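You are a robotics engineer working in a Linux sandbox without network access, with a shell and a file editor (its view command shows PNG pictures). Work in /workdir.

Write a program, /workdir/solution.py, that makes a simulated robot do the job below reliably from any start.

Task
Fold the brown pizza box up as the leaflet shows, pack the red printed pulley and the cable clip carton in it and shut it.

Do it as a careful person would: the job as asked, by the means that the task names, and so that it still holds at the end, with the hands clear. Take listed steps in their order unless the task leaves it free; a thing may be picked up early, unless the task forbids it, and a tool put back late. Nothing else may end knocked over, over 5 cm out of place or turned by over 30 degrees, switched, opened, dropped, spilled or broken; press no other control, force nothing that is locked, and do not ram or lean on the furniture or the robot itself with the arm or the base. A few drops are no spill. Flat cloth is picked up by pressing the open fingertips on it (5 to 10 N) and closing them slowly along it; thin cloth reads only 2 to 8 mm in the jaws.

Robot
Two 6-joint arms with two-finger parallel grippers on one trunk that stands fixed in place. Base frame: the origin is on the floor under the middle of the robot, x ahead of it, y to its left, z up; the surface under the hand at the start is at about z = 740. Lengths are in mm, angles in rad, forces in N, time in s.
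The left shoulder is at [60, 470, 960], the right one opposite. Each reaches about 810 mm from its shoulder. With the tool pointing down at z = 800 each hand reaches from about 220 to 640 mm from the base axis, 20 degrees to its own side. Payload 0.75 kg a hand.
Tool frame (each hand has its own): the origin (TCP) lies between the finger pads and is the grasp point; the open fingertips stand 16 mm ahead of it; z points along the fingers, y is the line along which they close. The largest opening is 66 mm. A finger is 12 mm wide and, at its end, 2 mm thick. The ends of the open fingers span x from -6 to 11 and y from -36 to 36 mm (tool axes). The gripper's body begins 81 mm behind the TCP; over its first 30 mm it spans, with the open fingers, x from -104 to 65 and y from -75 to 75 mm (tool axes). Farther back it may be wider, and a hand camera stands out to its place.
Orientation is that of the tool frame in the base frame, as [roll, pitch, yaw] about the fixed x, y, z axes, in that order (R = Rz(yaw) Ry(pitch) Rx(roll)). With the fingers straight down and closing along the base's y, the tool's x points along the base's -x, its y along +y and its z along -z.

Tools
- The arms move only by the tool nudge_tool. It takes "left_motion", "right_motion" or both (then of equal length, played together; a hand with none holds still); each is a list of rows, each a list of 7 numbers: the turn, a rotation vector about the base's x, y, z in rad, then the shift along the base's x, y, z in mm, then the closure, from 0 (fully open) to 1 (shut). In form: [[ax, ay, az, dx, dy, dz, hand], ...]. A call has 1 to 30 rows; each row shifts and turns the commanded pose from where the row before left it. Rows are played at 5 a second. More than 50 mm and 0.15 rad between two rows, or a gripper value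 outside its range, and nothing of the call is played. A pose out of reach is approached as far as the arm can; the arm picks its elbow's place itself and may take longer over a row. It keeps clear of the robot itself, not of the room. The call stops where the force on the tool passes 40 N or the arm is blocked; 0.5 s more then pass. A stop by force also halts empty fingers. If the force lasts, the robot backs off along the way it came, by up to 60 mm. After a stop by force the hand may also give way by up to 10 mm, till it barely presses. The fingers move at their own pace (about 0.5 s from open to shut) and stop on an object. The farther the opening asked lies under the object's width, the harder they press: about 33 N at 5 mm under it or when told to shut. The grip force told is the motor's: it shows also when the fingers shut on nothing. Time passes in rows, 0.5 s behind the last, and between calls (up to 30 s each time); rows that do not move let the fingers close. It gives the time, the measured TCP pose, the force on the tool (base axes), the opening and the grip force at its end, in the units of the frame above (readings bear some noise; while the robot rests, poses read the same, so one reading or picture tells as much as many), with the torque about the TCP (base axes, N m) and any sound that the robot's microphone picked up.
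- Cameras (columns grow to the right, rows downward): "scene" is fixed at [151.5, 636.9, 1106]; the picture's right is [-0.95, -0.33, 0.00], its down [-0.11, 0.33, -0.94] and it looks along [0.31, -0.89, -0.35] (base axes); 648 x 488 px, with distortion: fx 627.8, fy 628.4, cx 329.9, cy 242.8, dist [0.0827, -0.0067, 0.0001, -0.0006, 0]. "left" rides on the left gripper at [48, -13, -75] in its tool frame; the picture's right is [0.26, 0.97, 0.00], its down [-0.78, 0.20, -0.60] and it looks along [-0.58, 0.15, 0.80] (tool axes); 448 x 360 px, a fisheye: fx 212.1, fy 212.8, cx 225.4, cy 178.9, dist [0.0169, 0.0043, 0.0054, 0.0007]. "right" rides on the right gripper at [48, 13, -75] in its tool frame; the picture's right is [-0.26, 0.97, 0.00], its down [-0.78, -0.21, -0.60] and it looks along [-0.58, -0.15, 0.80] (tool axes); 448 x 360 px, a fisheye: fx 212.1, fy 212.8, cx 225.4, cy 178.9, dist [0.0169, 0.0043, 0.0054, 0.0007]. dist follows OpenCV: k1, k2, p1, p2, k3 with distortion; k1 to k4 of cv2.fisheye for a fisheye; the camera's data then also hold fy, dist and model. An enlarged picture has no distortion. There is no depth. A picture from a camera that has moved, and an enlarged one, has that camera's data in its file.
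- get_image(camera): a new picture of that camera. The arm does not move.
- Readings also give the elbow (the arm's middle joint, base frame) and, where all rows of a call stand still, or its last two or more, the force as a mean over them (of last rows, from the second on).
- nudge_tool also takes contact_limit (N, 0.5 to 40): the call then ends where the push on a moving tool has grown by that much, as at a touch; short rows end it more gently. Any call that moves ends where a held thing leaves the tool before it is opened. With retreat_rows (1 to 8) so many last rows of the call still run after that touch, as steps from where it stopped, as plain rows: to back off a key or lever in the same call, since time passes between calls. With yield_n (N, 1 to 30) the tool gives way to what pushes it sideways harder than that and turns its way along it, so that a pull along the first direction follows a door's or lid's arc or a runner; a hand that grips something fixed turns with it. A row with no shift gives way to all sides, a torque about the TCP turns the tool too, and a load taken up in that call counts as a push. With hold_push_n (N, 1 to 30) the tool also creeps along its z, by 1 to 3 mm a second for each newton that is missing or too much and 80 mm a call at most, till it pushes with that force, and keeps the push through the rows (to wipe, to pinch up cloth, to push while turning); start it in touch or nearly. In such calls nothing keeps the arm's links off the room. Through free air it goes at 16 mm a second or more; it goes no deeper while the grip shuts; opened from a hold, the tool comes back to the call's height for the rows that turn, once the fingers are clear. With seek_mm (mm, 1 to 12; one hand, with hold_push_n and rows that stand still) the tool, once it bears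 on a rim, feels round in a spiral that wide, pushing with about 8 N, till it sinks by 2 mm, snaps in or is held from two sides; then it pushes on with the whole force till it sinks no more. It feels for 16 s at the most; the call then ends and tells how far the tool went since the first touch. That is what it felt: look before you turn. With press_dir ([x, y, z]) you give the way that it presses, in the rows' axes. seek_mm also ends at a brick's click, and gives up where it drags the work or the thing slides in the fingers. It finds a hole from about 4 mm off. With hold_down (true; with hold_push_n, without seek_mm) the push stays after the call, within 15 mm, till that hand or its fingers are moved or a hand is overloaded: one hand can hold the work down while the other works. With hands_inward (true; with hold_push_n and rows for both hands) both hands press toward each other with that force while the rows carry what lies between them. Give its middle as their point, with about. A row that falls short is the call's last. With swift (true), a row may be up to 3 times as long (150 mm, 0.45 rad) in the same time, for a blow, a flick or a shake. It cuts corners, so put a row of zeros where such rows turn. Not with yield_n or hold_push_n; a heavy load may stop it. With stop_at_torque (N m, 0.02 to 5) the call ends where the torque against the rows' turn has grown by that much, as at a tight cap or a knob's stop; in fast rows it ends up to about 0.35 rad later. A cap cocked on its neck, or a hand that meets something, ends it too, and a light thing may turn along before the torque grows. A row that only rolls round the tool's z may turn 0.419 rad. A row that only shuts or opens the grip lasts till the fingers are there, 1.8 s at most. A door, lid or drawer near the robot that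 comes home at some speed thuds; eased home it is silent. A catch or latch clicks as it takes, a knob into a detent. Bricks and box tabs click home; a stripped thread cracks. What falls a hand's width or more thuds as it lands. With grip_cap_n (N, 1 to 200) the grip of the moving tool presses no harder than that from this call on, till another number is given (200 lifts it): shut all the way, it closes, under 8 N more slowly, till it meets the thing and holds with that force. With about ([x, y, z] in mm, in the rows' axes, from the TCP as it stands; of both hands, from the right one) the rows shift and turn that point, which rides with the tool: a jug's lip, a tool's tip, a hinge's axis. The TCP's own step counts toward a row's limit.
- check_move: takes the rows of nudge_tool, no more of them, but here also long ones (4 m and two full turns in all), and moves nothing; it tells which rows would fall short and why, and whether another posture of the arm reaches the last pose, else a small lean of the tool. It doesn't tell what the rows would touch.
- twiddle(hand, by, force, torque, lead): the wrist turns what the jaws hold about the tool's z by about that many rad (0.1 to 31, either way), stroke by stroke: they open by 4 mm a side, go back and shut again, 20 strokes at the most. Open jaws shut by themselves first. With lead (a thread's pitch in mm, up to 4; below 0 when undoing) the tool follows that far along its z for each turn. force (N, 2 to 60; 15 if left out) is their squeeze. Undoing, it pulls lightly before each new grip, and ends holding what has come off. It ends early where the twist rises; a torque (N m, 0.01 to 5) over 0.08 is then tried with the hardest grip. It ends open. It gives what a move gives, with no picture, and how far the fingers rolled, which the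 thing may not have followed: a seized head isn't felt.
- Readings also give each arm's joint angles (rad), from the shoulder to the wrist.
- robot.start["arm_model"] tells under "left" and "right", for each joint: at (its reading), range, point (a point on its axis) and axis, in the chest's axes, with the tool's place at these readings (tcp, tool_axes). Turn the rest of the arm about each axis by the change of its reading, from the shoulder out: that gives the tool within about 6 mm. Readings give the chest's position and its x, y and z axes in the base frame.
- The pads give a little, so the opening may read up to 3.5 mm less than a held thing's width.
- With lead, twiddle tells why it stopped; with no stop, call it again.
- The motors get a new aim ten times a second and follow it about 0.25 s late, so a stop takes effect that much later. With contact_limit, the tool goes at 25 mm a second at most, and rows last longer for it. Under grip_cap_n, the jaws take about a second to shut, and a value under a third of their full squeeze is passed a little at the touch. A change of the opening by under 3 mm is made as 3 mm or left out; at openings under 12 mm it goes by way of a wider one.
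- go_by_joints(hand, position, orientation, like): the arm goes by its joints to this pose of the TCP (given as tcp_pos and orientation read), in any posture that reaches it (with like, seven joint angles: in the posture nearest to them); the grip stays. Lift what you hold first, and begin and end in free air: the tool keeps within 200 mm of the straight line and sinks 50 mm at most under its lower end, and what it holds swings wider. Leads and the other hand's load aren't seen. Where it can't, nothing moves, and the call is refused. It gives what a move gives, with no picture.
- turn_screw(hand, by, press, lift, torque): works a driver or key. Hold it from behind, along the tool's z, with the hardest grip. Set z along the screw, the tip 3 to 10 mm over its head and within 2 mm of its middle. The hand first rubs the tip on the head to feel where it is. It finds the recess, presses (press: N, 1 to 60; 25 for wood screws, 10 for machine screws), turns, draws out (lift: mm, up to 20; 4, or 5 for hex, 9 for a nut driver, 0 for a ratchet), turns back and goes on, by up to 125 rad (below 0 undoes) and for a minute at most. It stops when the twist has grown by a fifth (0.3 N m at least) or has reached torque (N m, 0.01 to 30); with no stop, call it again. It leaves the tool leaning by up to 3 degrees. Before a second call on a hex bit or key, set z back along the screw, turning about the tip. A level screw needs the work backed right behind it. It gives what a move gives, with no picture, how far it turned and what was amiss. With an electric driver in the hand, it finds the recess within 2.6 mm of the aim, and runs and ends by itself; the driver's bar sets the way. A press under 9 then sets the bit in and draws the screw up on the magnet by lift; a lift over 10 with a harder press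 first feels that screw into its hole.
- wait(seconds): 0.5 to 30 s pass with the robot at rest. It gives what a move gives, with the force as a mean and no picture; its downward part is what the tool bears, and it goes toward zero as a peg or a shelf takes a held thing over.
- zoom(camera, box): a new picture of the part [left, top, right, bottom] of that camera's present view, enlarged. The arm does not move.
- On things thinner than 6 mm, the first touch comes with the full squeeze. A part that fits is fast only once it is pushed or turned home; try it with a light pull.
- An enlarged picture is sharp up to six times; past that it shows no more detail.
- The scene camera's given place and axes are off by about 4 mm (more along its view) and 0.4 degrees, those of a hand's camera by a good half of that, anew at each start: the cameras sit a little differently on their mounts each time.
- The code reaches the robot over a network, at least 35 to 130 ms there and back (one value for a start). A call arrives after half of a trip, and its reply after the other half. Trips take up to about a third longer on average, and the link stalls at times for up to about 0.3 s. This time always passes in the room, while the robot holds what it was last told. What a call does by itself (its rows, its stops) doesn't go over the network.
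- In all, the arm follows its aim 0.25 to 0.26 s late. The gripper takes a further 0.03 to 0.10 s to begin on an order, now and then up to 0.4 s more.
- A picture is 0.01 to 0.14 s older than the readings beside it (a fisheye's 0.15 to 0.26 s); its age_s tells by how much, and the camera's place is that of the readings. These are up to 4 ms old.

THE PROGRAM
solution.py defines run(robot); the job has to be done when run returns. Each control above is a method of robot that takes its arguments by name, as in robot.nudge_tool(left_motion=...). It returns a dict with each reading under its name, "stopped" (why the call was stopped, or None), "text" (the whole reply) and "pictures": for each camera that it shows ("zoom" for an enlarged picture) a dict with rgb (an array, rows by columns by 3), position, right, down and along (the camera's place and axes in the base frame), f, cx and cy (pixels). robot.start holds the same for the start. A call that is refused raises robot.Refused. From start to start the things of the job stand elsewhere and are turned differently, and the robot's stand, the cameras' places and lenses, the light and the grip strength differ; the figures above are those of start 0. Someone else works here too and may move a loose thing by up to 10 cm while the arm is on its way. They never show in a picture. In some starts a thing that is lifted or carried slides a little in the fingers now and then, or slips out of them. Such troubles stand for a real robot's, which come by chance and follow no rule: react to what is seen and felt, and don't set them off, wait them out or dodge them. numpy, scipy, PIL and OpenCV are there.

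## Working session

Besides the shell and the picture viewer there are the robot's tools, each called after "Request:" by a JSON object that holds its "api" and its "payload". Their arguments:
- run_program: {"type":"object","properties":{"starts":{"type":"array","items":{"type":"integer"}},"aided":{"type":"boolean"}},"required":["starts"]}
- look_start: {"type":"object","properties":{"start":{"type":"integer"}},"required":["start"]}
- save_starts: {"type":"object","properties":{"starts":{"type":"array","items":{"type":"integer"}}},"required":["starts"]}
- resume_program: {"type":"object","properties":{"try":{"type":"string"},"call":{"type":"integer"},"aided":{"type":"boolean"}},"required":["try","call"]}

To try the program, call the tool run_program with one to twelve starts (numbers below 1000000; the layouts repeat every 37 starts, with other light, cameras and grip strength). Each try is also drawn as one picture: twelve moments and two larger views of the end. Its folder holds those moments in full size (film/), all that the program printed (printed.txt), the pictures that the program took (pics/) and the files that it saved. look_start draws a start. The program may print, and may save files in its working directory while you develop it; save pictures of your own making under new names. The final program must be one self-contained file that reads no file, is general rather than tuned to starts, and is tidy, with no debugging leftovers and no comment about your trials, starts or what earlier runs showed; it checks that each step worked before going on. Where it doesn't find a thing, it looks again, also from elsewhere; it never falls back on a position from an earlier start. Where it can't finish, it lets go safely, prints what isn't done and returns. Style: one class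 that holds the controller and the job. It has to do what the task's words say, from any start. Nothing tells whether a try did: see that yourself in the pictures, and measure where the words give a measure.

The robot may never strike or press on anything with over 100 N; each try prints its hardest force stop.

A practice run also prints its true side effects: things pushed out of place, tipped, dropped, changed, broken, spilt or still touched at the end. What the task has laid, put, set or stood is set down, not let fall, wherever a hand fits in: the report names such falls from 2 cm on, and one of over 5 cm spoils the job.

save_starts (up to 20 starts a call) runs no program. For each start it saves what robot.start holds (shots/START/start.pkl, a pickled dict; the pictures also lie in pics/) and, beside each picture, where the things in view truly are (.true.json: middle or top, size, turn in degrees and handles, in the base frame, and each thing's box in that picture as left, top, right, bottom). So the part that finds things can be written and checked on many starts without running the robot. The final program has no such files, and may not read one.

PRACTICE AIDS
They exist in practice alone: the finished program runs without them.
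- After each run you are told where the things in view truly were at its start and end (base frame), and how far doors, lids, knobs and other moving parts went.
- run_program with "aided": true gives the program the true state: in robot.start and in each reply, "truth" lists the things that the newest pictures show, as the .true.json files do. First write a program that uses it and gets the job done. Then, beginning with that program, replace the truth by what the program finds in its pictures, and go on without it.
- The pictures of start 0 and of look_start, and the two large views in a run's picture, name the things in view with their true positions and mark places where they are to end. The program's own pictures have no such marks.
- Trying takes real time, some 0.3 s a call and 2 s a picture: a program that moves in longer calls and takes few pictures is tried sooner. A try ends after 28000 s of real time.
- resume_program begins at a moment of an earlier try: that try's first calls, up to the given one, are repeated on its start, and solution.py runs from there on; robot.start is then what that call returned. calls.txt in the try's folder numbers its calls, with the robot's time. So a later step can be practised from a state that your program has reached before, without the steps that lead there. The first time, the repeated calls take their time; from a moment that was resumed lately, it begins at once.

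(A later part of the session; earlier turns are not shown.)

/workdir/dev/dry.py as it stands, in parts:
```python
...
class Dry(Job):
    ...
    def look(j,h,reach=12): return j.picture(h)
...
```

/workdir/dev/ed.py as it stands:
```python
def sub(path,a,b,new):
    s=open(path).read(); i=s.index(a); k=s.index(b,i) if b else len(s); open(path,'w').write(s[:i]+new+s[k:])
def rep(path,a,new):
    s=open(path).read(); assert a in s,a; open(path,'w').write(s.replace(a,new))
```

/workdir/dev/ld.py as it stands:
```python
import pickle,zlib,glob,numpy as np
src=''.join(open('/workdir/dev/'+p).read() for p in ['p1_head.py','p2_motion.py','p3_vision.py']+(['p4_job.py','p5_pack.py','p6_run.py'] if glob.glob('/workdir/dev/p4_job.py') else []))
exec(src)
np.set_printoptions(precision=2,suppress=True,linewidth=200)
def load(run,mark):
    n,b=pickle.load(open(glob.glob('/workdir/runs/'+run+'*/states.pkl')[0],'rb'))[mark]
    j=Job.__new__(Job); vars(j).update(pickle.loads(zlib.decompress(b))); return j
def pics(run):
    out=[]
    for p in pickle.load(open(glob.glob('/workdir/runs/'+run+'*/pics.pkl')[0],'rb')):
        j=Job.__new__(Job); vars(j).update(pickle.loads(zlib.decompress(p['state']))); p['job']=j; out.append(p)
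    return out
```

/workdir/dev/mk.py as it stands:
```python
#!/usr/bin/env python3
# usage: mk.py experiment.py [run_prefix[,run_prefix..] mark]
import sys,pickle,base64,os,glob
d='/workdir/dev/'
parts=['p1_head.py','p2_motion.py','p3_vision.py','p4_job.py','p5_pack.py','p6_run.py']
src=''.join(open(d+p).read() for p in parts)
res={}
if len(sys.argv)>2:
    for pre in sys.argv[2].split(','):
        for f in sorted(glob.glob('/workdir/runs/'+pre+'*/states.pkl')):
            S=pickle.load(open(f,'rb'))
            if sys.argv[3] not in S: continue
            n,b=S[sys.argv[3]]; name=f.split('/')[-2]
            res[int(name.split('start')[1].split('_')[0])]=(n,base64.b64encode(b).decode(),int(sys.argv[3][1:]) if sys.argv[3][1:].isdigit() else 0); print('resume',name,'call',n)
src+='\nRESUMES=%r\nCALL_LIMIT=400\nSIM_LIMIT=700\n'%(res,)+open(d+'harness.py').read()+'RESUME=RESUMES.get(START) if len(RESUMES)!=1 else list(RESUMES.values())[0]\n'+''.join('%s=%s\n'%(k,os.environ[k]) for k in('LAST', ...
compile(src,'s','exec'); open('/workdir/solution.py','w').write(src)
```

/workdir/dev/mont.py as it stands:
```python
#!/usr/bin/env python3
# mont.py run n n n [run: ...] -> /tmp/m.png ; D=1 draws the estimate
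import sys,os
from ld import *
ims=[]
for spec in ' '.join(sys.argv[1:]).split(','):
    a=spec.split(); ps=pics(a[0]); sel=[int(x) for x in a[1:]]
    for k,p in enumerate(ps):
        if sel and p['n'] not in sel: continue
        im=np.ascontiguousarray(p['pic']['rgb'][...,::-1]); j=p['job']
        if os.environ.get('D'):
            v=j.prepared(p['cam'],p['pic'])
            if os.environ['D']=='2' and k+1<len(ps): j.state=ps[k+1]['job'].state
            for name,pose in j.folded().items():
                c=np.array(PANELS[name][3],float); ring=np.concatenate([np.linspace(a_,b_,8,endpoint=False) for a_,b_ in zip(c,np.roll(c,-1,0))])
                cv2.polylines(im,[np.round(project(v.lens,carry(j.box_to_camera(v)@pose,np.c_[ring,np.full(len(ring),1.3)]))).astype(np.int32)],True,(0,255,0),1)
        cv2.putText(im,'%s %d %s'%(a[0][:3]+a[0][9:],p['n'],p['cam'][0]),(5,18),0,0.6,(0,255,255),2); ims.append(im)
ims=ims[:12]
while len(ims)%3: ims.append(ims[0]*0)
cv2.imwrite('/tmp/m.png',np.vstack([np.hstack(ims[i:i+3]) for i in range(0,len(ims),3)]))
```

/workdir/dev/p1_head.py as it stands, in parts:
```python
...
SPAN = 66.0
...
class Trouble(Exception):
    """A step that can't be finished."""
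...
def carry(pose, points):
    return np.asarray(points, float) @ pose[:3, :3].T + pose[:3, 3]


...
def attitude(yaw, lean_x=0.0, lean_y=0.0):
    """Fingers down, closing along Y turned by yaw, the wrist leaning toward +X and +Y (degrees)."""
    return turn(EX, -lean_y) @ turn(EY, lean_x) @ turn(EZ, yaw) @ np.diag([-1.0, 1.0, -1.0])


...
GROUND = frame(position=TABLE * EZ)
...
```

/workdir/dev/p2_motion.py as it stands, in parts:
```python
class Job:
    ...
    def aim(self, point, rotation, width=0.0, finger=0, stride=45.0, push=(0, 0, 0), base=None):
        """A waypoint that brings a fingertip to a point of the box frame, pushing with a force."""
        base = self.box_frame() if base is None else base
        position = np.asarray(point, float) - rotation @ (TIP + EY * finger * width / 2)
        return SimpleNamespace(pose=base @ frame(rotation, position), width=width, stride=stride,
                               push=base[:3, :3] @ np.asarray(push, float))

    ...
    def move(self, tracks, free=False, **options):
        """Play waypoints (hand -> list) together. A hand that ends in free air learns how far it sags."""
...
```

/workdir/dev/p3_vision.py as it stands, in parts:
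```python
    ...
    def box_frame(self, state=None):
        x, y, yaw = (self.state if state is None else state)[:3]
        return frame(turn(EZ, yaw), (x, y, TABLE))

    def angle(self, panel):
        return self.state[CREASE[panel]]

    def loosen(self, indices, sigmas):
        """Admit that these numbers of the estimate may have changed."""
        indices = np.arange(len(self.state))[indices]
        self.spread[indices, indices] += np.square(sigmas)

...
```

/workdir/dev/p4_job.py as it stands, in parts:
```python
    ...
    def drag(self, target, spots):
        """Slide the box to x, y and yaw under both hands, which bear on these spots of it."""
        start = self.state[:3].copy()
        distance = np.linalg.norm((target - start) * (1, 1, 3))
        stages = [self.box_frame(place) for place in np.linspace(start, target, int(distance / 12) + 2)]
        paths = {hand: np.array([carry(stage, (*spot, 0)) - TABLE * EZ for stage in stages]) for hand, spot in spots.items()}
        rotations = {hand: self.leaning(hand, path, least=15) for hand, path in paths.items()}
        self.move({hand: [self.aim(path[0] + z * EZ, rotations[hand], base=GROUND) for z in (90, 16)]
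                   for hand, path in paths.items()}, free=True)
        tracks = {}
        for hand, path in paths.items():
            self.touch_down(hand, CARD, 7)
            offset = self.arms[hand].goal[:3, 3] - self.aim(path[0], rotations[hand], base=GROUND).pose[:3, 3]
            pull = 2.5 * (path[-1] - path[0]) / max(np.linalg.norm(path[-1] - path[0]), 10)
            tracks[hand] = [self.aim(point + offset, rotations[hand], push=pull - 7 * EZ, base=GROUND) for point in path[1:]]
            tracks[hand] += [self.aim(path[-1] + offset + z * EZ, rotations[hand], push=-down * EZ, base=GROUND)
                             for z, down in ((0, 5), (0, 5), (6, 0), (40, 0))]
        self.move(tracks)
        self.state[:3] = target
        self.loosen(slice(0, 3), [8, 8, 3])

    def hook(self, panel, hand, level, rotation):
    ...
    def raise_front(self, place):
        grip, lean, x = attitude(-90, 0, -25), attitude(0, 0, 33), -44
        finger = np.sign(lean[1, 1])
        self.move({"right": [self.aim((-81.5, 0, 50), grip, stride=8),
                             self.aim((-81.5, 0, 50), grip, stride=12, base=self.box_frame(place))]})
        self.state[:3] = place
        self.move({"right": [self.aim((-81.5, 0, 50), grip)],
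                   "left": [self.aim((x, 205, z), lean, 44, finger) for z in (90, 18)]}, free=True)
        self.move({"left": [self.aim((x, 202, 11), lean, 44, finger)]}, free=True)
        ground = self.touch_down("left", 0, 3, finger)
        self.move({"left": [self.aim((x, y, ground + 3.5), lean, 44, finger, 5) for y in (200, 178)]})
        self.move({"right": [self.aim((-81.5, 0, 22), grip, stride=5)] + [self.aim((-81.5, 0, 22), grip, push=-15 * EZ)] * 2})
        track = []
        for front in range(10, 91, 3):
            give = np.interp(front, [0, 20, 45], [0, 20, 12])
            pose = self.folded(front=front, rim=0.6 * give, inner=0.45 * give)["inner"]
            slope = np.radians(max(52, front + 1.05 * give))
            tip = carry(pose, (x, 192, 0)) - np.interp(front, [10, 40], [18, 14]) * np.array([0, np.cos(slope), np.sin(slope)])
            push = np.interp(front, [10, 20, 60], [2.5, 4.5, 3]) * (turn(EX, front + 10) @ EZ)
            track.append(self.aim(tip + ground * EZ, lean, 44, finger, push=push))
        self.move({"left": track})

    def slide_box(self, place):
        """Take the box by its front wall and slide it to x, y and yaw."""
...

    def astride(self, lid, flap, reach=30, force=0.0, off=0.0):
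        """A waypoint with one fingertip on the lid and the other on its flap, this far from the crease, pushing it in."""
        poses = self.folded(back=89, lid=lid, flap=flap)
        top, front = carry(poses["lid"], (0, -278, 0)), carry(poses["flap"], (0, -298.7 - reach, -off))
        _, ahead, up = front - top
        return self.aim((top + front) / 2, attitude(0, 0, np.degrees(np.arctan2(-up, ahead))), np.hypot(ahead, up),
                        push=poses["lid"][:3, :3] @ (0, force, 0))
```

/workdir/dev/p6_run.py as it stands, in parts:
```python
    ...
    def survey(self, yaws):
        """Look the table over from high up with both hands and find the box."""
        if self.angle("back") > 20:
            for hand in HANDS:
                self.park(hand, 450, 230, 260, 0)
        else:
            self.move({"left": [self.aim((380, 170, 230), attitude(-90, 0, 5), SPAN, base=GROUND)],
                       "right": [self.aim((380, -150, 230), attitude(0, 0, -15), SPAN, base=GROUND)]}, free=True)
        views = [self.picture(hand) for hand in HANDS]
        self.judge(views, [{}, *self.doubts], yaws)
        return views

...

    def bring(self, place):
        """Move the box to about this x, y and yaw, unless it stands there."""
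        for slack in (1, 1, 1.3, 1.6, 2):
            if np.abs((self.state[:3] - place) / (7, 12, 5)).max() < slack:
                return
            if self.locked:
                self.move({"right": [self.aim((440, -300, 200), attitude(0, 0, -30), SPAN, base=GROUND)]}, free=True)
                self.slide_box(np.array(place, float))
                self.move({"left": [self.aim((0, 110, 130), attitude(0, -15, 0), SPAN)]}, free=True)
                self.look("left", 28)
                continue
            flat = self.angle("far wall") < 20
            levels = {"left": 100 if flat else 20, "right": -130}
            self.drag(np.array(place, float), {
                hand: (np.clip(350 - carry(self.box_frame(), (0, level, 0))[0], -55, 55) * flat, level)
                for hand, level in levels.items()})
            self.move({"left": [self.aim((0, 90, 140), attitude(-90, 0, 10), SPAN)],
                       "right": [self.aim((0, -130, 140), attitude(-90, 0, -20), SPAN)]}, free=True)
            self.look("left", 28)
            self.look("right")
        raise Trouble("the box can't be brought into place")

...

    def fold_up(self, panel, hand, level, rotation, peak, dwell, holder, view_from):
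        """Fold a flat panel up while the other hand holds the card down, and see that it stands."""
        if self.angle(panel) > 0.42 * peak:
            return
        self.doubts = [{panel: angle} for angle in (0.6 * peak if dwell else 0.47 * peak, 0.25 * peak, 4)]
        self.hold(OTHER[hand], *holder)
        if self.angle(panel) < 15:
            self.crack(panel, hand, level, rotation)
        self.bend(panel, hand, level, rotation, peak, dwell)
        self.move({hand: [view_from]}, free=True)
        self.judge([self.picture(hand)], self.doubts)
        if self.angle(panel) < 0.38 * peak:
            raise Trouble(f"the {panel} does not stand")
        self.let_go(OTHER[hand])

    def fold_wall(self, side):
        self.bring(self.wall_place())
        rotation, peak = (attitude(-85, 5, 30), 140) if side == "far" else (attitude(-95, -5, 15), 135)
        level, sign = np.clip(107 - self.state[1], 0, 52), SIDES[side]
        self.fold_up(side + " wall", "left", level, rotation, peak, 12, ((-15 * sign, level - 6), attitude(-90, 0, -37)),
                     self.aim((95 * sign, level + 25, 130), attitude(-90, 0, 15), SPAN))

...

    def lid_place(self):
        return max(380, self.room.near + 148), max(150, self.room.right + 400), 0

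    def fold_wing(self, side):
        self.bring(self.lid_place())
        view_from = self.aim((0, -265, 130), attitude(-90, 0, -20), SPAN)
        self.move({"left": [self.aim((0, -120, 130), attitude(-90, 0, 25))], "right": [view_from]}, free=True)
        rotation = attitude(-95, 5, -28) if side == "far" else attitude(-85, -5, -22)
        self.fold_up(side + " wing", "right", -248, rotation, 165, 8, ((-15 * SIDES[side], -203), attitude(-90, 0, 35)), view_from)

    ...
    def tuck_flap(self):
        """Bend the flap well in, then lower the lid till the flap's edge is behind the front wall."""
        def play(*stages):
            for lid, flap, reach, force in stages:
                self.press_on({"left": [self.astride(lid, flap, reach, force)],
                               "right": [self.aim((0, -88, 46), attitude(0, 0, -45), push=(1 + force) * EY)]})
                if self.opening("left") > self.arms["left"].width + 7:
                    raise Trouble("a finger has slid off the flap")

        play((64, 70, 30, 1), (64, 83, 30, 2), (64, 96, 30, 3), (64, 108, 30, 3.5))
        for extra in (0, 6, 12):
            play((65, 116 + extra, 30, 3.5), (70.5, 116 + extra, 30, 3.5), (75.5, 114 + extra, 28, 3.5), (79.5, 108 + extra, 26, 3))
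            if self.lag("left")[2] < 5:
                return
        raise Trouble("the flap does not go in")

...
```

```bash
cd /workdir; ./cl 061 384 420 150; cd dev; python3 mont.py "061 $(grep -E '^#(3[89].|40.|41[01]) pic left' ../runs/061*/log.txt | sed 's/#//; s/ .*//' | head -9 | tr '\n' ' ')"
```

```text
#384 pic left
 fit l 0.97 [385 63 -0] BW=91 LID=54
#385 615s L[-4 53 136] lag[0 -71 -27] F[0 0 2] w45 box[382 61 741] -1
#386 617s L[0 61 109] lag[0 11 -29] F[5 -4 -0] w46 box[383 64 741] -1 LID=64
#387 618s R[3 -110 48] lag[6 -80 -45] F[-3 -3 1] w0
#388 620s R[1 -87 46] lag[1 21 0] F[-3 -4 2] w0
#389 621s L[0 60 110] lag[0 0 -2] F[5 -2 -1] w43 R[-1 -86 45] lag[-1 2 -1] F[-3 -4 2] w0 FL=72
#390 pic left
#391 622s L[0 58 108] lag[0 0 -4] F[3 -3 -1] w40 R[0 -86 45] lag[0 2 -1] F[-3 -2 0] w0 FL=85
#392 pic left
#393 623s L[1 55 106] lag[0 0 -3] F[4 -2 -1] w34 R[0 -84 46] lag[0 4 -0] F[-2 -2 1] w0 box[384 65 741] -1 FL=104
#394 pic left
#395 624s L[1 53 106] lag[1 1 -2] F[0 2 4] w32 R[0 -84 46] lag[0 4 -0] F[0 -4 1] w0 FL=114
#396 pic left
#397 626s L[1 53 104] lag[1 3 -3] F[0 2 3] w30 R[-1 -84 46] lag[-1 4 0] F[-2 -4 2] w0 box[383 66 741] -1 FL=123
#398 pic left
#399 627s L[1 57 89] lag[0 8 -14] F[0 1 2] w31 R[-1 -84 46] lag[-1 5 -0] F[0 -2 1] w0 LID=69
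#400 pic left
#401 628s L[1 60 77] lag[1 6 -12] F[0 1 3] w30 R[-1 -83 46] lag[-1 5 -0] F[0 -3 1] w0 LID=74 FL=121
#402 pic left
#403 629s L[1 64 67] lag[0 5 -10] F[-4 4 3] w30 R[-1 -83 46] lag[-1 5 -0] F[1 -2 1] w0 box[383 67 741] -1 LID=78 FL=117
#404 pic left
#405 630s L[2 70 66] lag[2 6 0] F[0 0 -2] w35 R[-1 -83 46] lag[-1 5 -0] F[0 -1 1] w0 FL=96
#406 pic left
#407 632s L[0 74 68] lag[0 4 3] F[-2 1 2] w43 R[-1 -83 46] lag[-1 5 -0] F[-1 0 0] w0 box[383 71 741] 0 fBE=92 BW=87 LID=84 FL=92
#408 pic left box[383 72 741] 0
#409 633s L[-1 74 68] lag[0 -4 3] F[-3 4 0] w40 R[-1 -83 46] lag[-1 5 -0] F[0 0 1] w0 nBE=91 fBE=90 LID=86
#410 pic left
#411 634s L[0 73 59] lag[0 -1 -10] F[-3 4 2] w30 box[383 74 741] 0 LID=90 FL=89
#412 pic left
#413 635s L[-1 72 52] lag[-1 3 -9] F[1 0 5] w30 LID=93 FL=87
#414 642s L[-1 72 52] lag[-1 2 -2] F[0 0 7] w30 R[-2 -83 45] lag[-2 5 -1] F[-1 0 0] w0
#415 644s L[3 170 203] lag[3 106 148] F[4 -2 -1] w66 R[3 -232 119] lag[3 -144 73] F[5 1 -3] w66 box[382 75 741] 0
#416 pic left
#417 pic right
 fit l 0.93 [384 73 2] BW=83 LID=93 FL=88
 fit r 0.74 [383 79 0] BW=86
 fit l 0.95 [384 73 2] BW=83 FL=85
 fit r 0.73 [383 79 0] BW=86
 fit l 0.62 [384 72 2] BW=56 LID=41 FL=67
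 fit r 0.68 [379 75 1] BW=69 LID=33 FL=62
 fit l 0.71 [384 72 2] BW=50 LID=51 FL=55
 fit r 0.7 [378 76 1] BW=64 LID=41 FL=51
 judged 0 cover 0.72
== mark end call 417
```

View /tmp/m.png

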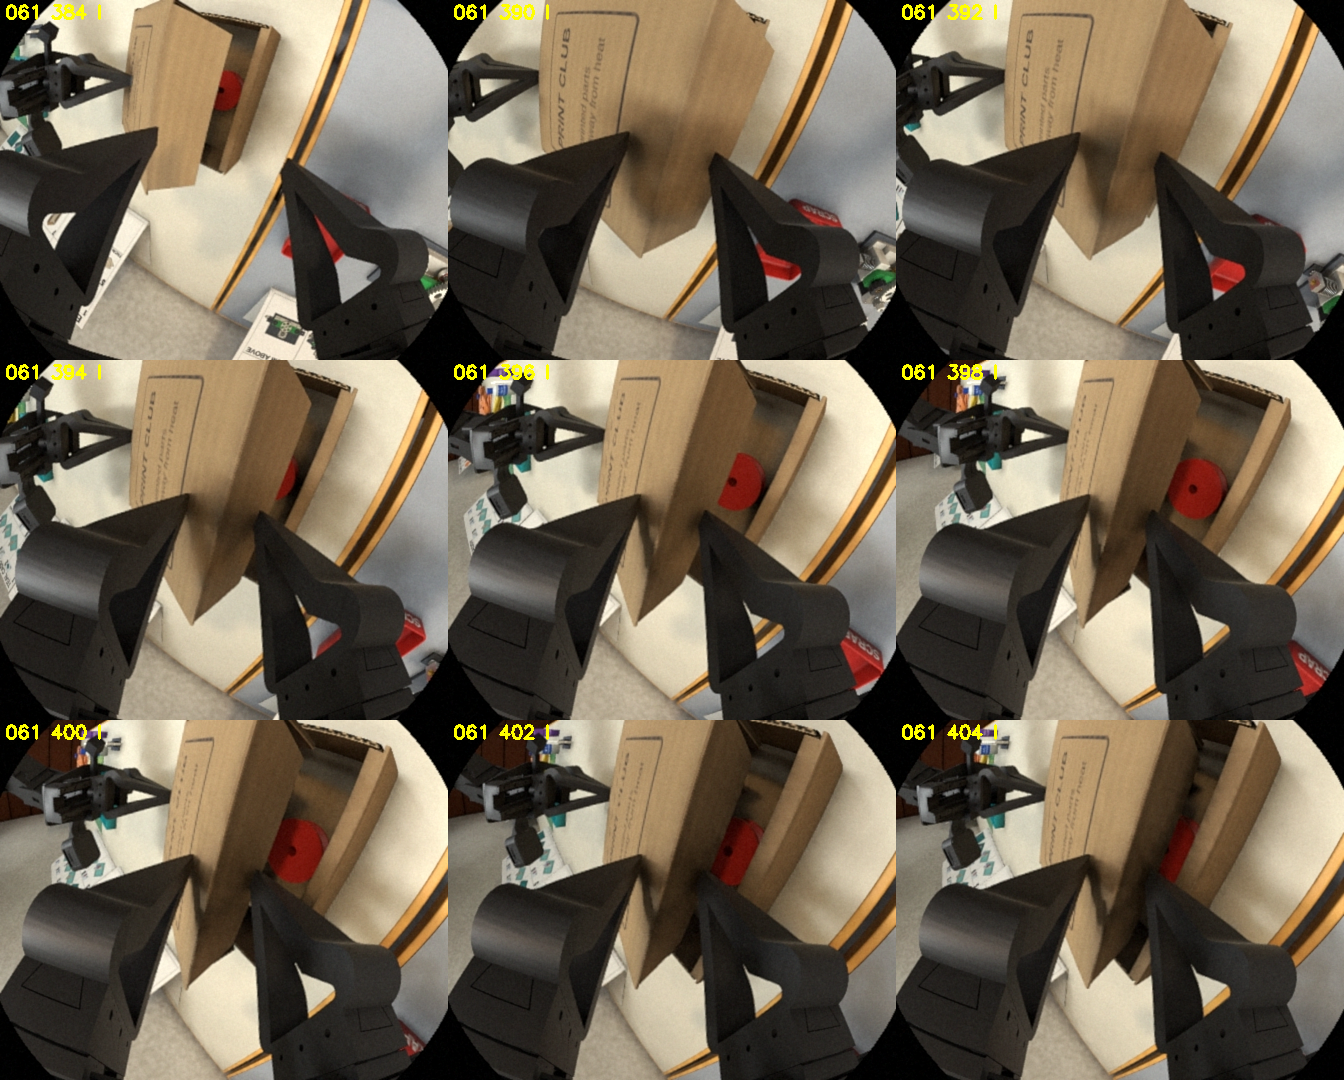

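```bash
cd /workdir; ./cl 060_start1 49 74 170; echo; ./cl 060_start5 229 241 170
```

```text
#49 77s R[-11 43 79] lag[2 -2 71] F[2 3 -3] w0 box[389 53 741] 0
== mark s2 call 49
== step 2 fold the near wall up
#50 79s L[-2 18 23] lag[-98 -55 -107] F[0 0 2] w0 R[1 -132 17] lag[15 -172 -62] F[1 -1 2] w0
#51 80s L[-2 21 6] lag[-2 1 -10] F[-2 2 8] w0 box[390 53 741] 0
#52 82s L[-4 23 6] lag[-2 2 -0] F[5 -6 4] w0 box[388 55 741] 0
 touch l err 1.1
#53 83s R[-1 -133 6] lag[-1 -3 -10] F[-6 -9 15] w0 box[388 56 741] 1
#54 84s R[-1 -133 6] lag[0 0 0] F[1 2 3] w0
 touch r err 1.1
#55 86s L[2 22 45] lag[4 0 39] F[0 -1 -3] w0 R[-14 -131 41] lag[-13 2 36] F[0 1 -3] w0 box[389 54 741] 0
#56 88s L[5 92 141] lag[8 69 95] F[4 -3 -1] w66 R[-3 -127 138] lag[-3 4 92] F[0 0 -3] w66
#57 pic left
 fit l 0.96 [385 56 -1] fS=81
#58 pic right
 fit r 0.99 [385 57 -1]
#59 90s R[14 44 14] lag[21 172 -129] F[-4 -5 2] w0
#60 91s R[15 46 8] lag[0 2 -6] F[-1 -1 3] w0
#61 92s R[15 46 8] lag[0 2 -0] F[-3 -4 7] w0
#62 93s R[15 46 8] lag[0 2 1] F[-4 -7 9] w0
#63 94s R[15 46 8] lag[0 0 -0] F[4 5 11] w0
 touch r err 0.5
#64 96s R[16 46 8] lag[0 0 -0] F[0 3 29] w0
#65 97s R[16 46 8] lag[0 0 -0] F[0 -2 23] w0
#66 99s L[-95 50 28] lag[-107 -37 -112] F[1 0 2] w66
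#67 pic left
 fit l 0.99 [386 56 -1]
#68 100s L[-104 50 14] lag[-13 1 -9] F[-1 0 2] w66
#69 101s L[-105 51 6] lag[-2 3 -8] F[-2 7 14] w66
#70 102s L[-105 52 6] lag[0 0 -0] F[2 -3 4] w66
 touch l err 0.6
#71 103s L[-105 51 5] lag[0 0 -1] F[-15 11 20] w66
#72 104s L[-94 52 6] lag[4 3 -0] F[0 -1 1] w66 R[16 47 8] lag[2 0 0] F[3 4 0] w0 box[394 54 741] -1 !! stopped in row 2 (right hand): 40 N 
!! TROUBLE fold_wall near: stopped in row 2 (right hand): the force on the tool passed its limit at 40 N (the readings are from after the stop); the commanded pose is now
#73 106s L[-94 51 6] lag[0 0 0] F[-1 3 7] w66
#74 107s L[-95 59 43] lag[-1 8 37] F[2 -3 -3] w66

#229 384s L[22 -208 11] lag[-4 -1 2] F[1 -5 0] w14 box[378 146 741] 4
#230 385s L[25 -181 37] lag[0 25 27] F[4 -5 -3] w14 box[378 147 741] 4
#231 387s L[27 -184 128] lag[3 0 86] F[3 -3 -2] w14
#232 388s R[3 -347 102] lag[1 4 2] F[2 1 1] w66
#233 389s R[-7 -366 135] lag[-9 -15 35] F[5 1 -3] w66
#234 391s L[8 19 233] lag[-19 194 101] F[4 -4 -0] w66 R[-23 -294 228] lag[-15 78 93] F[-4 -3 -1] w66
#235 pic left
#236 pic right
 fit l 0.92 [377 159 4] FL=10 nW=104
 fit r 0.78 [376 155 4]
 fit l 0.91 [376 172 4] FL=51
 fit r 0.78 [374 165 4]
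 fit l 0.92 [376 172 4] FL=39
 fit r 0.75 [374 166 4] FL=46
 fit l 0.94 [377 157 4] FL=16
 fit r 0.78 [376 154 4]
 judged 1 cover 0.79
#237 394s R[35 -469 201] lag[50 -158 -31] F[1 0 1] w66
#238 398s L[-3 82 68] lag[-8 81 -161] F[-1 0 1] w40
#239 399s L[7 73 51] lag[6 -9 -11] F[1 0 3] w40 box[386 140 741] 4 FW=90 WT=92 IW=87 !! stopped in row 3 (left hand): 41 N 
!! TROUBLE fold_flap : stopped in row 3 (left hand): the force on the tool passed its limit at 41 N (the readings are from after the stop); the commanded pose is now the 
#240 400s L[7 70 51] lag[0 -3 0] F[3 -2 0] w54 box[387 133 742] 4
#241 401s L[-6 72 88] lag[-13 -1 36] F[3 -3 -3] w54
```

```bash
cd /workdir/dev; cat > t17.py <<'E'
# jumps of the items and the box between pictures
from ld import *
import sys
for f in sorted(glob.glob('/workdir/runs/%s*'%sys.argv[1])):
    run=f.split('/')[-1]; last={}; out=[]
    for n,r,_ in pickle.load(open(f+'/raw.pkl','rb')):
        for t in r.get('truth') or []:
            if t['name'] in('cable clip carton','red printed pulley'):
                c=np.array(t['centre']); k=t['name'][0]
                if k not in last or (np.linalg.norm(c-last[k])>8 and len(out)<14 and max(c[0],last[k][0])>460): out.append('%s%d[%d %d %d]'%(k,n,*c)); last[k]=c
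    print(run[3:],*out)
E
python3 t17.py 060; python3 t17.py 058
```

```text
_start1 r1[596 -76 748] c1[587 59 748] c323[521 138 748] c331[316 -4 818] r347[517 -143 748] r355[383 -1 820]
_start2 r1[619 -61 748] c1[584 223 748] c287[518 221 748] c303[314 -2 822] r320[520 -137 748] r328[375 4 820]
_start3 r1[544 -101 748] c1[568 125 748] c291[513 140 748] c299[307 1 820] r312[552 -98 748] r314[515 -136 748] r322[381 7 822]
_start5 r1[557 130 748] c1[542 -112 748] r30[551 128 756] r34[535 128 748] c129[550 -108 748] c148[571 -106 748] c301[516 -136 748] c309[314 -3 824] r324[513 136 748] r332[378 -9 821]
_start6 r1[646 85 748] c1[628 -110 748] c313[518 -144 748] c321[324 3 818] r339[570 118 748] r353[523 133 748] r361[393 0 819]
_start7 r1[644 136 748] c1[635 -68 748] c294[520 -142 748] c302[326 -3 816] r318[536 133 748] r326[385 -5 821]
_start8 r1[575 106 748] c1[531 -121 748] c140[540 -116 748] c152[562 -116 748] c282[517 -133 748]
_start9 r1[570 -9 748] c1[612 -105 748] c284[508 -139 748] c292[306 -3 820] r308[507 -139 748] r316[374 1 825]
_start0 r1[580 16 748] c1[602 -98 748] c311[514 -134 748] c319[319 41 819] r334[516 140 748] r342[384 31 814]
_start2 r1[619 -61 748] c1[584 223 748]
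_start4 r1[605 107 748] c1[595 -26 748] c331[508 -147 748] c339[310 28 818] r354[519 130 748] r362[376 25 818]
_start7 r1[644 136 748] c1[635 -68 748] c332[583 -43 748] c350[514 -143 748] c358[323 32 815] r373[528 136 748] r381[387 26 817]
```

```bash
cd /workdir/dev; python3 - <<'E'
from ld import *
for n,r,_ in pickle.load(open('/workdir/runs/060_start5/raw.pkl','rb')):
    if 18<n<38: print(n,[(t['centre'],t['tilt']) for t in r.get('truth') or [] if t['name']=='red printed pulley'],np.round(r['left_tcp_pos']),r['left_gripper_width'])
E
../cl 060_start5 20 38 130
```

```text
19 [([557.0, 130.0, 748.0], 0)] [482. 104. 770.] 66.1
21 [([552.0, 132.0, 749.0], 0)] [493.  98. 759.] 66.1
22 [([552.0, 132.0, 748.0], 0)] [491.  96. 757.] 66.1
23 [([552.0, 132.0, 748.0], 0)] [491.  96. 757.] 66.1
24 [([552.0, 133.0, 748.0], 0)] [488.  98. 757.] 66.1
25 [([552.0, 133.0, 748.0], 0)] [488.  98. 757.] 66.1
26 [([552.0, 133.0, 748.0], 0)] [485. 101. 774.] 66.1
27 [([552.0, 133.0, 748.0], 0)] [484. 101. 777.] 66.1
28 [([552.0, 133.0, 748.0], 0)] [496. 100. 762.] 66.1
29 [([552.0, 133.0, 748.0], 0)] [497. 100. 763.] 66.1
30 [([551.0, 128.0, 756.0], 21)] [496.  93. 760.] 65.8
31 [([551.0, 125.0, 761.0], 37)] [494.  92. 757.] 65.8
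32 [([551.0, 125.0, 761.0], 38)] [494.  93. 756.] 65.8
33 [([548.0, 128.0, 761.0], 35)] [486.  95. 757.] 66.1
34 [([535.0, 128.0, 748.0], 0)] [452.  99. 802.] 66.1
35 [([535.0, 128.0, 748.0], 0)] [429. 101. 784.] 30.8
36 [([535.0, 128.0, 748.0], 0)] [428. 102. 783.] 30.8
37 [([535.0, 128.0, 748.0], 0)] [493.  99. 838.] 30.1
#20 pic left
 fit l 0.91 [391 60 -6]
#21 28s L[102 43 12] lag[9 -2 -12] F[8 -3 -1] w66
#22 29s L[101 42 10] lag[-2 -3 -4] F[-4 1 5] w66
#23 31s L[101 42 10] lag[0 0 -0] F[7 -3 5] w66
 touch l err 2.1
#24 32s L[97 43 10] lag[-4 2 -0] F[10 -4 0] w66
#25 32s L[97 44 10] lag[-1 -1 -0] F[19 -2 4] w66 R[-11 42 9] lag[-2 1 0] F[-16 -7 22] w0 box[391 64 741] -6
#26 35s L[94 46 26] lag[-4 1 16] F[21 -2 -4] w66 box[390 64 741] -5 fS=19
#27 36s L[92 46 30] lag[-3 1 2] F[20 -1 -2] w66 fS=23
#28 38s L[105 46 15] lag[12 1 -15] F[-6 3 1] w66 R[-12 42 8] lag[-3 1 -0] F[-4 -6 22] w0 fS=5
#29 39s L[106 46 16] lag[1 2 1] F[-4 2 2] w66
#30 40s L[106 39 12] lag[1 -5 -2] F[1 -1 5] w66
#31 40s L[104 38 10] lag[-1 -6 1] F[-2 0 7] w66
#32 42s L[104 39 9] lag[0 0 -0] F[5 -4 2] w66
 touch l err 2.2
#33 43s L[96 40 10] lag[-8 1 0] F[11 -4 -0] w66
#34 46s L[61 40 54] lag[-37 -5 44] F[10 -3 1] w66 R[-12 43 8] lag[-3 1 -0] F[-8 -7 23] w0 box[390 65 741] -5 fS=75
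#35 48s L[38 40 36] lag[-26 -5 -17] F[10 -5 4] w31 R[-12 43 8] lag[-3 1 -0] F[-4 -6 21] w0 fS=136 fFE=-3 fBE=-3
#36 61s L[38 40 35] lag[0 -5 6] F[6 -3 4] w31 R[-12 43 8] lag[-3 2 -0] F[-4 -4 21] w0 fFE=-5 fBE=-5
#37 62s L[101 44 91] lag[63 -1 61] F[-1 0 -3] w30 fS=81 fFE=-1 fBE=-1
#38 64s L[99 67 127] lag[-4 18 37] F[1 0 -3] w66
```

```bash
cd /workdir/dev; cat > t18.py <<'E'
# box jumps while both hands are high
from ld import *
import sys
for f in sorted(sum((glob.glob('/workdir/runs/%s*'%a) for a in sys.argv[1:]),[])):
    try: raw=pickle.load(open(f+'/raw.pkl','rb'))
    except Exception: continue
    last=None; low=False; out=[]
    for n,r,_ in raw:
        z=min(r['left_tcp_pos'][2],r['right_tcp_pos'][2])-756
        low|=z<(14 if n<50 else 56)
        for t in r.get('truth') or []:
            if t['name']=='brown pizza box':
                c=np.array(t['centre'])
                if last is not None and np.linalg.norm(c-last)>12 and not low: out.append('#%d %s->%s'%(n,last[:2],c[:2]))
                last=c; low=z<(14 if n<50 else 56)
    if out: print(f.split('/')[-1],*out)
E
python3 t18.py 03 04 05 06; ../cl 060_start6 3 30 120
```

```text
060_start3 #411 [376.  96.]->[386.  86.] #421 [386.  81.]->[398.  68.]
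060_start5 #376 [375.  92.]->[ 387. -231.] #379 [ 387. -231.]->[ 437. -168.] #381 [ 437. -168.]->[ 386. -231.] #388 [ 388. -233.]->[ 437. -169.]
#3 pic right
 fit l 0.98 [412 -36 18]
 fit r 0.98 [429 -33 22]
 judged 0 cover 0.75
== room namespace(near=np.int64(238), left=np.int64(202), right=np.int64(-478))
== mark s1 call 3
== step 1 fold the far wall up
#4 8s L[-45 103 15] lag[-75 -101 -215] F[0 -2 2] w0 R[-60 -131 16] lag[24 -42 -215] F[1 0 1] w0
#5 9s L[-45 102 9] lag[-4 2 -7] F[-2 9 18] w0 box[425 -29 742] 21
#6 10s L[-44 102 9] lag[0 -1 0] F[-1 0 3] w0 box[426 -29 742] 21
 touch l err 4.4
#7 11s R[-58 -131 6] lag[-3 -1 -10] F[-5 -2 11] w0 box[427 -28 742] 22
#8 13s R[-58 -131 6] lag[0 0 0] F[0 0 3] w0
 touch r err 1.5
#9 16s L[10 203 49] lag[55 100 40] F[0 0 -3] w0 R[-113 2 42] lag[-54 133 36] F[0 1 -2] w0 box[398 43 742] 1 nBE=1
#10 18s L[3 93 141] lag[48 -9 92] F[-4 2 -0] w66 R[-4 -130 137] lag[53 1 90] F[0 1 -3] w66
#11 pic left
 fit l 0.98 [403 43 2]
#12 pic right
 fit r 1.0 [404 40 2]
#13 19s L[-54 102 20] lag[-55 -1 -120] F[0 -2 1] w0 R[-54 -132 17] lag[-28 -17 -122] F[1 1 1] w0
#14 20s L[-54 102 5] lag[-3 2 -11] F[-7 9 17] w0 box[398 42 742] 1
#15 22s L[-53 101 6] lag[1 -1 0] F[-6 6 19] w0 box[399 41 742] 1
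 touch l err 0.8
#16 22s R[-54 -133 5] lag[0 -3 -11] F[-4 -7 12] w0
#17 24s R[-54 -133 5] lag[0 0 0] F[-4 -3 7] w0
 touch r err 0.2
#18 26s L[-48 121 44] lag[6 19 39] F[0 1 -3] w0 R[-81 -108 43] lag[-27 24 38] F[1 0 -3] w0 box[397 54 742] -1
#19 27s L[3 88 137] lag[57 -16 92] F[-3 4 0] w66 R[3 -131 137] lag[56 0 91] F[0 1 -3] w66
#20 pic left
 fit l 0.97 [403 54 -1]
#21 pic right
 fit r 0.99 [403 51 -1]
#22 29s L[-55 100 20] lag[-53 8 -120] F[1 0 2] w0 R[-55 -130 21] lag[-36 -2 -118] F[1 1 2] w0
#23 30s L[-60 102 3] lag[-5 2 -13] F[-6 4 13] w0 box[397 53 742] -1
#24 31s L[-60 102 3] lag[0 0 -0] F[-6 6 18] w0
 touch l err -1.9
#25 32s R[-55 -132 5] lag[-3 -2 -11] F[-4 -4 10] w0
#26 33s R[-54 -132 5] lag[0 0 -0] F[-6 -5 14] w0
 touch r err -0.1
#27 35s L[-59 109 41] lag[0 7 38] F[0 1 -2] w0 R[-72 -121 41] lag[-17 11 37] F[0 -1 -2] w0 box[392 56 742] -3
#28 36s L[4 94 136] lag[64 -9 93] F[-3 3 -0] w66 R[2 -126 138] lag[56 5 92] F[2 0 -3] w66
#29 pic left
 fit l 0.95 [401 56 -3]
#30 pic right
 fit r 1.0 [399 53 -3]
```

```bash
cd /workdir/dev; python3 - <<'E'
from ed import *
rep('p4_job.py','def astride(self, lid, flap, reach=30,','def astride(self, lid, flap, reach=27,')
rep('p6_run.py','''        play((64, 70, 30, 1), (64, 83, 30, 2), (64, 96, 30, 3), (64, 108, 30, 3.5))
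        for extra in (0, 6, 12):
            play((65, 116 + extra, 30, 3.5), (70.5, 116 + extra, 30, 3.5), (75.5, 114 + extra, 28, 3.5), (79.5, 108 + extra, 26, 3))''','''        play((64, 70, 27, 1), (64, 83, 27, 2), (64, 96, 27, 3), (64, 108, 27, 3.5))
        for extra in (0, 6, 12):
            play((65, 116 + extra, 27, 3.5), (70.5, 116 + extra, 27, 3.5), (75.5, 114 + extra, 26, 3.5), (79.5, 108 + extra, 25, 3))''')
rep('p4_job.py','for point in path[1:]]','for point in (*path[1:], path[-1])]')
sub('p6_run.py','''        else:
            self.move({"left": [self.aim((380, 170, 230)''','        views = [self','''        else:
            y = self.state[1] if self.room else 20
            self.move({"left": [self.aim((380, y + 150, 230), attitude(-90, 0, 5), SPAN, base=GROUND)],
                       "right": [self.aim((380, y - 170, 230), attitude(0, 0, -15), SPAN, base=GROUND)]}, free=True)
''')
sub('p6_run.py','    def bring(self','    def fold_up','''    def inspect(self):
        """Measure the box's place from close by."""
        if self.locked:
            self.move({"left": [self.aim((0, 110, 130), attitude(0, -15, 0), SPAN)],
                       "right": [self.aim((440, -300, 200), attitude(0, 0, -30), SPAN, base=GROUND)]}, free=True)
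        else:
            self.move({"left": [self.aim((0, 90, 140), attitude(-90, 0, 10), SPAN)],
                       "right": [self.aim((0, -130, 140), attitude(-90, 0, -20), SPAN)]}, free=True)
        self.loosen(slice(0, 3), [8, 8, 3])
        self.look("left", 28)
        if not self.locked:
            self.look("right")

    def bring(self, place):
        """Move the box to about this x, y and yaw, unless it stands there."""
        for slack in (1, 1, 1.3, 1.6, 2):
            if np.abs((self.state[:3] - place) / (8, 12, 5)).max() < slack:
                return
            if self.locked:
                if slack == 1:
                    self.inspect()
                self.slide_box(np.array(place, float))
            else:
                flat = self.angle("far wall") < 20
                levels = {"left": 100 if flat else 20, "right": -130}
                self.drag(np.array(place, float), {
                    hand: (np.clip(350 - carry(self.box_frame(), (0, level, 0))[0], -55, 55) * flat, level)
                    for hand, level in levels.items()})
            self.inspect()
        raise Trouble("the box can't be brought into place")

    def wall_place(self, side="near"):
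        """Where the walls are folded: the far one close to the robot, clear of the things beyond it."""
        return 356 if side == "far" else max(388, self.room.near + 156), max(55, self.room.right + 365), -5

''')
rep('p6_run.py','''    def fold_wall(self, side):
        self.bring(self.wall_place())''','''    def fold_wall(self, side):
        self.bring(self.wall_place(side))''')
rep('p6_run.py','''    def lid_place(self):
        return max(380, self.room.near + 148), max''','''    def lid_place(self, side="near"):
        return 360 if side == "far" else max(380, self.room.near + 148), max''')
rep('p6_run.py','''    def fold_wing(self, side):
        self.bring(self.lid_place())''','''    def fold_wing(self, side):
        self.bring(self.lid_place(side))''')
rep('p4_job.py','''        self.state[:3] = target
        self.loosen(slice(0, 3), [8, 8, 3])
''','''        self.state[:3] = target
''')
rep('p4_job.py','''        self.state[:3] = place
        self.loosen(slice(0, 3), [5, 5, 3])
''','''        self.state[:3] = place
''')
E
python3 dry.py; python3 dry.py g | head -16
```

```text
(387, 10, 13) calls 327 time 519
(439, 204, -7) calls 327 time 519
(337, -21, -7) calls 327 time 516
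(424, -28, 40) calls 327 time 522
(387, 10, 13) calls 327 time 519
    fold_wall/fold_up/crack gap 7 ('finger', 'cam')
    fold_wall/fold_up/bend gap 8 ('finger', 'cam')
    fold_back_ears/fold_ears/sweep_ear gap 19 ('bracket', 'cam')
    fold_front gap 18 ('finger', 'cam')
    fold_wing/fold_up/crack gap 3 ('bracket', 'cam')
    fold_wing/fold_up/let_go gap 19 ('bracket', 'cam')
    fold_wing/fold_up/bend gap 9 ('bracket', 'cam')
    fold_flap/fold_up/crack gap 12 ('rail', 'finger')
    fold_flap/fold_up/bend gap 17 ('rail', 'finger')
(439, 204, -7) calls 327 time 519
    fold_wall/fold_up/crack gap 7 ('finger', 'cam')
    fold_wall/fold_up/bend gap 8 ('finger', 'cam')
    fold_back_ears/fold_ears/sweep_ear gap 21 ('bracket', 'cam')
    fold_front gap 19 ('finger', 'cam')
    fold_wing/fold_up/crack gap 3 ('bracket', 'cam')
```

```bash
cd /workdir/dev; ./mk.py full.py
```

```text
(no output)
```

Request:
{"api": "run_program", "payload": {"starts": [10,11,12,13,14,15,16,17,18,19], "aided": true}}

```text
start 10: the program ran to its end; ended at 644 s after 386 calls; force stops 0; side effects: none; picture: runs/062_start10/film.png
truly, at the start (base frame, mm): brown pizza box middle [323.0, -103.0, 741.0], turned 148.0 degrees; red printed pulley middle [548.0, 37.0, 748.0], turned 163.0 degrees; brown pizza box inside top [322.0, -105.0, 743.0], turned 148.0 degrees; cable clip carton middle [538.0, -215.0, 748.0], turned -80.0 degrees; brown pizza box right front ear middle [292.0, 48.0, 741.0], turned to -0.0 degrees (shut 90.0, open 0.0); brown pizza box inner wall middle [411.0, 38.0, 741.0], turned to -0.0 degrees (shut 90.0, open 0.0); brown pizza box wall top middle [396.0, 15.0, 741.0], turned to -0.0 degrees (shut 90.0, open 0.0); brown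 pizza box front wall middle [381.0, -9.0, 741.0], turned to -0.0 degrees (shut 90.0, open 0.0); brown pizza box left back ear middle [354.0, -253.0, 741.0], turned to 0.0 degrees (shut 90.0, open 0.0); brown pizza box left side middle [413.0, -159.0, 741.0], turned to -0.0 degrees (shut 90.0, open 0.0); brown pizza box back wall middle [264.0, -198.0, 741.0], turned to -0.0 degrees (shut 90.0, open 0.0); brown pizza box right side middle [233.0, -47.0, 741.0], turned to 0.0 degrees (shut 90.0, open 0.0); brown pizza box left front ear middle [472.0, -64.0, 741.0], turned to -0.0 degrees (shut 90.0, open 0.0); brown pizza box left lid wing middle [288.0, -341.0, 741.0], turned to 0.0 degrees (shut 90.0, open 0.0); brown pizza box lid middle [208.0, -288.0, 741.0], turned to -0.0 degrees (shut 90.0, open 0.0); red scrap tray middle [455.0, 295.0, 754.0], turned -90.0 degrees
truly, at the end (base frame, mm): brown pizza box inside top [373.0, 73.0, 743.0], turned -180.0 degrees; brown pizza box wall top middle [373.0, 159.0, 791.0], turned to 83.5 degrees (shut 90.0, open 0.0); brown pizza box back wall middle [373.0, -12.0, 766.0], turned to 87.6 degrees (shut 90.0, open 0.0); brown pizza box front wall middle [373.0, 162.0, 766.0], turned to 89.4 degrees (shut 90.0, open 0.0); brown pizza box lid flap middle [373.0, 150.0, 770.0], turned to 87.2 degrees (shut 90.0, open 0.0); brown pizza box inner wall middle [373.0, 155.0, 767.0], turned to 95.6 degrees (shut 90.0, open 0.0); red scrap tray middle [455.0, 295.0, 754.0], turned -90.0 degrees; brown pizza box lid middle [373.0, 68.0, 790.0], turned to 92.4 degrees (shut 90.0, open 0.0); black thumb nut middle [440.0, 438.0, 804.0], turned -90.0 degrees; brown pizza box left side middle [455.0, 75.0, 766.0], turned to 89.2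 degrees (shut 90.0, open 0.0); brown pizza box right lid wing middle [299.0, 71.0, 772.0], turned to 100.7 degrees (shut 90.0, open 0.0); brown pizza box right side middle [291.0, 75.0, 766.0], turned to 89.2 degrees (shut 90.0, open 0.0); big white gear middle [440.0, 500.0, 808.0], turned -90.0 degrees; green bearing cover middle [440.0, 500.0, 791.0], turned -90.0 degrees; leaflet middle [759.0, -114.0, 873.0], turned -84.0 degrees; white carrying handle middle [275.0, -545.0, 790.0], turned 0.0 degrees
truly, parts that move: brown pizza box right front ear turns from 90 (shut) to 0 (open) degrees: -0 at the start, -11 to 133.3 on the way, 89.6 at the end; brown pizza box inner wall turns from 90 (shut) to 0 (open) degrees: -0 at the start, -0 to 99.5 on the way, 95.6 at the end; brown pizza box wall top turns from 90 (shut) to 0 (open) degrees: -0 at the start, -0 to 97.3 on the way, 83.5 at the end; brown pizza box front wall turns from 90 (shut) to 0 (open) degrees: -0 at the start, -0 to 90.5 on the way, 89.4 at the end; brown pizza box left back ear turns from 90 (shut) to 0 (open) degrees: 0 at the start, -2.9 to 159.1 on the way, 90.8 at the end; brown pizza box left side turns from 90 (shut) to 0 (open) degrees: -0 at the start, -0 to 135.9 on the way, 89.2 at the end; brown pizza box back wall turns from 90 (shut) to 0 (open) degrees: -0 at the start, -0.3 to 90.6 on the way, 87.6 at the end; brown pizza box right side turns from 90 (shut) to 0 (open) degrees: 0 at the start, 0 to 139.9 on the way, 89.2 at the end

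start 11: the program ran to its end; ended at 736 s after 456 calls; force stops 1, the hardest at 40 N; side effects: none; picture: runs/062_start11/film.png
truly, at the start (base frame, mm): brown pizza box middle [378.0, -65.0, 741.0], turned -152.0 degrees; red printed pulley middle [586.0, 10.0, 748.0], turned -51.0 degrees; brown pizza box inside top [379.0, -66.0, 743.0], turned -152.0 degrees; cable clip carton middle [575.0, 118.0, 748.0], turned -126.0 degrees; brown pizza box right side middle [284.0, -114.0, 741.0], turned to 0.0 degrees (shut 90.0, open 0.0); brown pizza box right back ear middle [335.0, -212.0, 741.0], turned to 0.0 degrees (shut 90.0, open 0.0); brown pizza box back wall middle [430.0, -163.0, 741.0], turned to -0.0 degrees (shut 90.0, open 0.0); brown pizza box right front ear middle [232.0, -14.0, 741.0], turned to -0.0 degrees (shut 90.0, open 0.0); brown pizza box front wall middle [326.0, 34.0, 741.0], turned to -0.0 degrees (shut 90.0, open 0.0); brown pizza box left side middle [472.0, -15.0, 741.0], turned to 0.0 degrees (shut 90.0, open 0.0); brown pizza box wall top middle [314.0, 59.0, 741.0], turned to -0.0 degrees (shut 90.0, open 0.0); brown pizza box left back ear middle [523.0, -114.0, 741.0], turned to 0.0 degrees (shut 90.0, open 0.0); brown pizza box inner wall middle [301.0, 83.0, 741.0], turned to 0.0 degrees (shut 90.0, open 0.0); clogged drive shaft middle [505.0, 670.0, 779.0], turned -90.0 degrees; brown pizza box lid middle [479.0, -257.0, 741.0], turned to 0.0 degrees (shut 90.0, open 0.0); brown pizza box right lid wing middle [395.0, -305.0, 741.0], turned to 0.0 degrees (shut 90.0, open 0.0)
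truly, at the end (base frame, mm): brown pizza box middle [360.0, -43.0, 741.0], turned 90.0 degrees; red printed pulley middle [504.0, 142.0, 748.0], turned -53.0 degrees; brown pizza box inside top [358.0, -43.0, 743.0], turned 90.0 degrees; cable clip carton middle [320.0, -46.0, 751.0], turned 179.0 degrees; brown pizza box left front ear middle [443.0, -97.0, 766.0], turned to 89.6 degrees (shut 90.0, open 0.0); brown pizza box wall top middle [444.0, -44.0, 791.0], turned to 89.5 degrees (shut 90.0, open 0.0); brown pizza box front wall middle [447.0, -44.0, 766.0], turned to 89.4 degrees (shut 90.0, open 0.0); brown pizza box inner wall middle [440.0, -44.0, 766.0], turned to 89.7 degrees (shut 90.0, open 0.0); brown pizza box left side middle [360.0, -125.0, 766.0], turned to 89.2 degrees (shut 90.0, open 0.0); brown pizza box right side middle [361.0, 38.0, 766.0], turned to 89.2 degrees (shut 90.0, open 0.0); brown pizza box right lid wing middle [200.0, 30.0, 852.0], turned to 102.4 degrees (shut 90.0, open 0.0); red scrap tray middle [505.0, 295.0, 754.0], turned -90.0 degrees; leaflet middle [807.0, -111.0, 873.0], turned -87.0 degrees; brown pizza box left back ear middle [278.0, -97.0, 766.0], turned to 93.8 degrees (shut 90.0, open 0.0); brown pizza box right back ear middle [280.0, 11.0, 766.0], turned to 95.4 degrees (shut 90.0, open 0.0); black thumb nut middle [490.0, 438.0, 804.0], turned -90.0 degrees
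truly, parts that move: brown pizza box right side turns from 90 (shut) to 0 (open) degrees: 0 at the start, 0 to 140.7 on the way, 89.2 at the end; brown pizza box right back ear turns from 90 (shut) to 0 (open) degrees: 0 at the start, -12.8 to 160.6 on the way, 95.4 at the end; brown pizza box back wall turns from 90 (shut) to 0 (open) degrees: -0 at the start, -0.6 to 90.7 on the way, 38.9 at the end; brown pizza box right front ear turns from 90 (shut) to 0 (open) degrees: -0 at the start, -12.8 to 136.5 on the way, 89.6 at the end; brown pizza box front wall turns from 90 (shut) to 0 (open) degrees: -0 at the start, -0 to 90.5 on the way, 89.4 at the end; brown pizza box left side turns from 90 (shut) to 0 (open) degrees: 0 at the start, 0 to 135.8 on the way, 89.2 at the end; brown pizza box wall top turns from 90 (shut) to 0 (open) degrees: -0 at the start, -0 to 96.7 on the way, 89.5 at the end; brown pizza box left back ear turns from 90 (shut) to 0 (open) degrees: 0 at the start, -2.7 to 158.2 on the way, 93.8 at the end
fold_flap : stopped in row 2 (left hand): the force on the tool passed its limit at 40 N (the readings are from after the stop); the commanded pose is now the measured one
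pack carton: the left hand has no proper hold of the carton
pack pulley: a hand fell short of its way
pack pulley: the left hand has no proper hold of the pulley
pack pulley: a hand fell short of its way
pack pulley: the left hand can't reach [469.  -8. 905.]
EXC Trouble("the left hand can't reach [469.  -8. 905.]")

start 12: the program ran to its end; ended at 835 s after 550 calls; force stops 0; side effects: none; picture: runs/062_start12/film.png
truly, at the start (base frame, mm): brown pizza box middle [372.0, 20.0, 741.0], turned -175.0 degrees; red printed pulley middle [637.0, 84.0, 748.0], turned 101.0 degrees; brown pizza box inside top [372.0, 18.0, 743.0], turned -175.0 degrees; cable clip carton middle [573.0, -159.0, 748.0], turned 92.0 degrees; orange dusting brush middle [287.0, -765.0, 782.0], turned -90.0 degrees; red oil bottle middle [287.0, -700.0, 784.0], turned -90.0 degrees; purple bed glue middle [287.0, -635.0, 787.0], turned -90.0 degrees; brown pizza box wall top middle [360.0, 159.0, 741.0], turned to -0.0 degrees (shut 90.0, open 0.0); brown pizza box front wall middle [362.0, 131.0, 741.0], turned to -0.0 degrees (shut 90.0, open 0.0); brown pizza box inner wall middle [357.0, 186.0, 741.0], turned to 0.0 degrees (shut 90.0, open 0.0); brown pizza box left front ear middle [468.0, 142.0, 741.0], turned to -0.0 degrees (shut 90.0, open 0.0); bed cleaner bottle middle [350.0, -590.0, 789.0], turned -90.0 degrees; brown pizza box right front ear middle [256.0, 123.0, 741.0], turned to -0.0 degrees (shut 90.0, open 0.0); brown pizza box left side middle [478.0, 30.0, 741.0], turned to 0.0 degrees (shut 90.0, open 0.0); brown pizza box right side middle [266.0, 11.0, 741.0], turned to 0.0 degrees (shut 90.0, open 0.0); yellow cloth middle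 [478.0, -881.0, 757.0], its own corners [[558.0, -803.0, 743.0], [541.0, -844.0, 743.0], [386.0, -937.0, 743.0], [402.0, -798.0, 743.0]], 35% lying open
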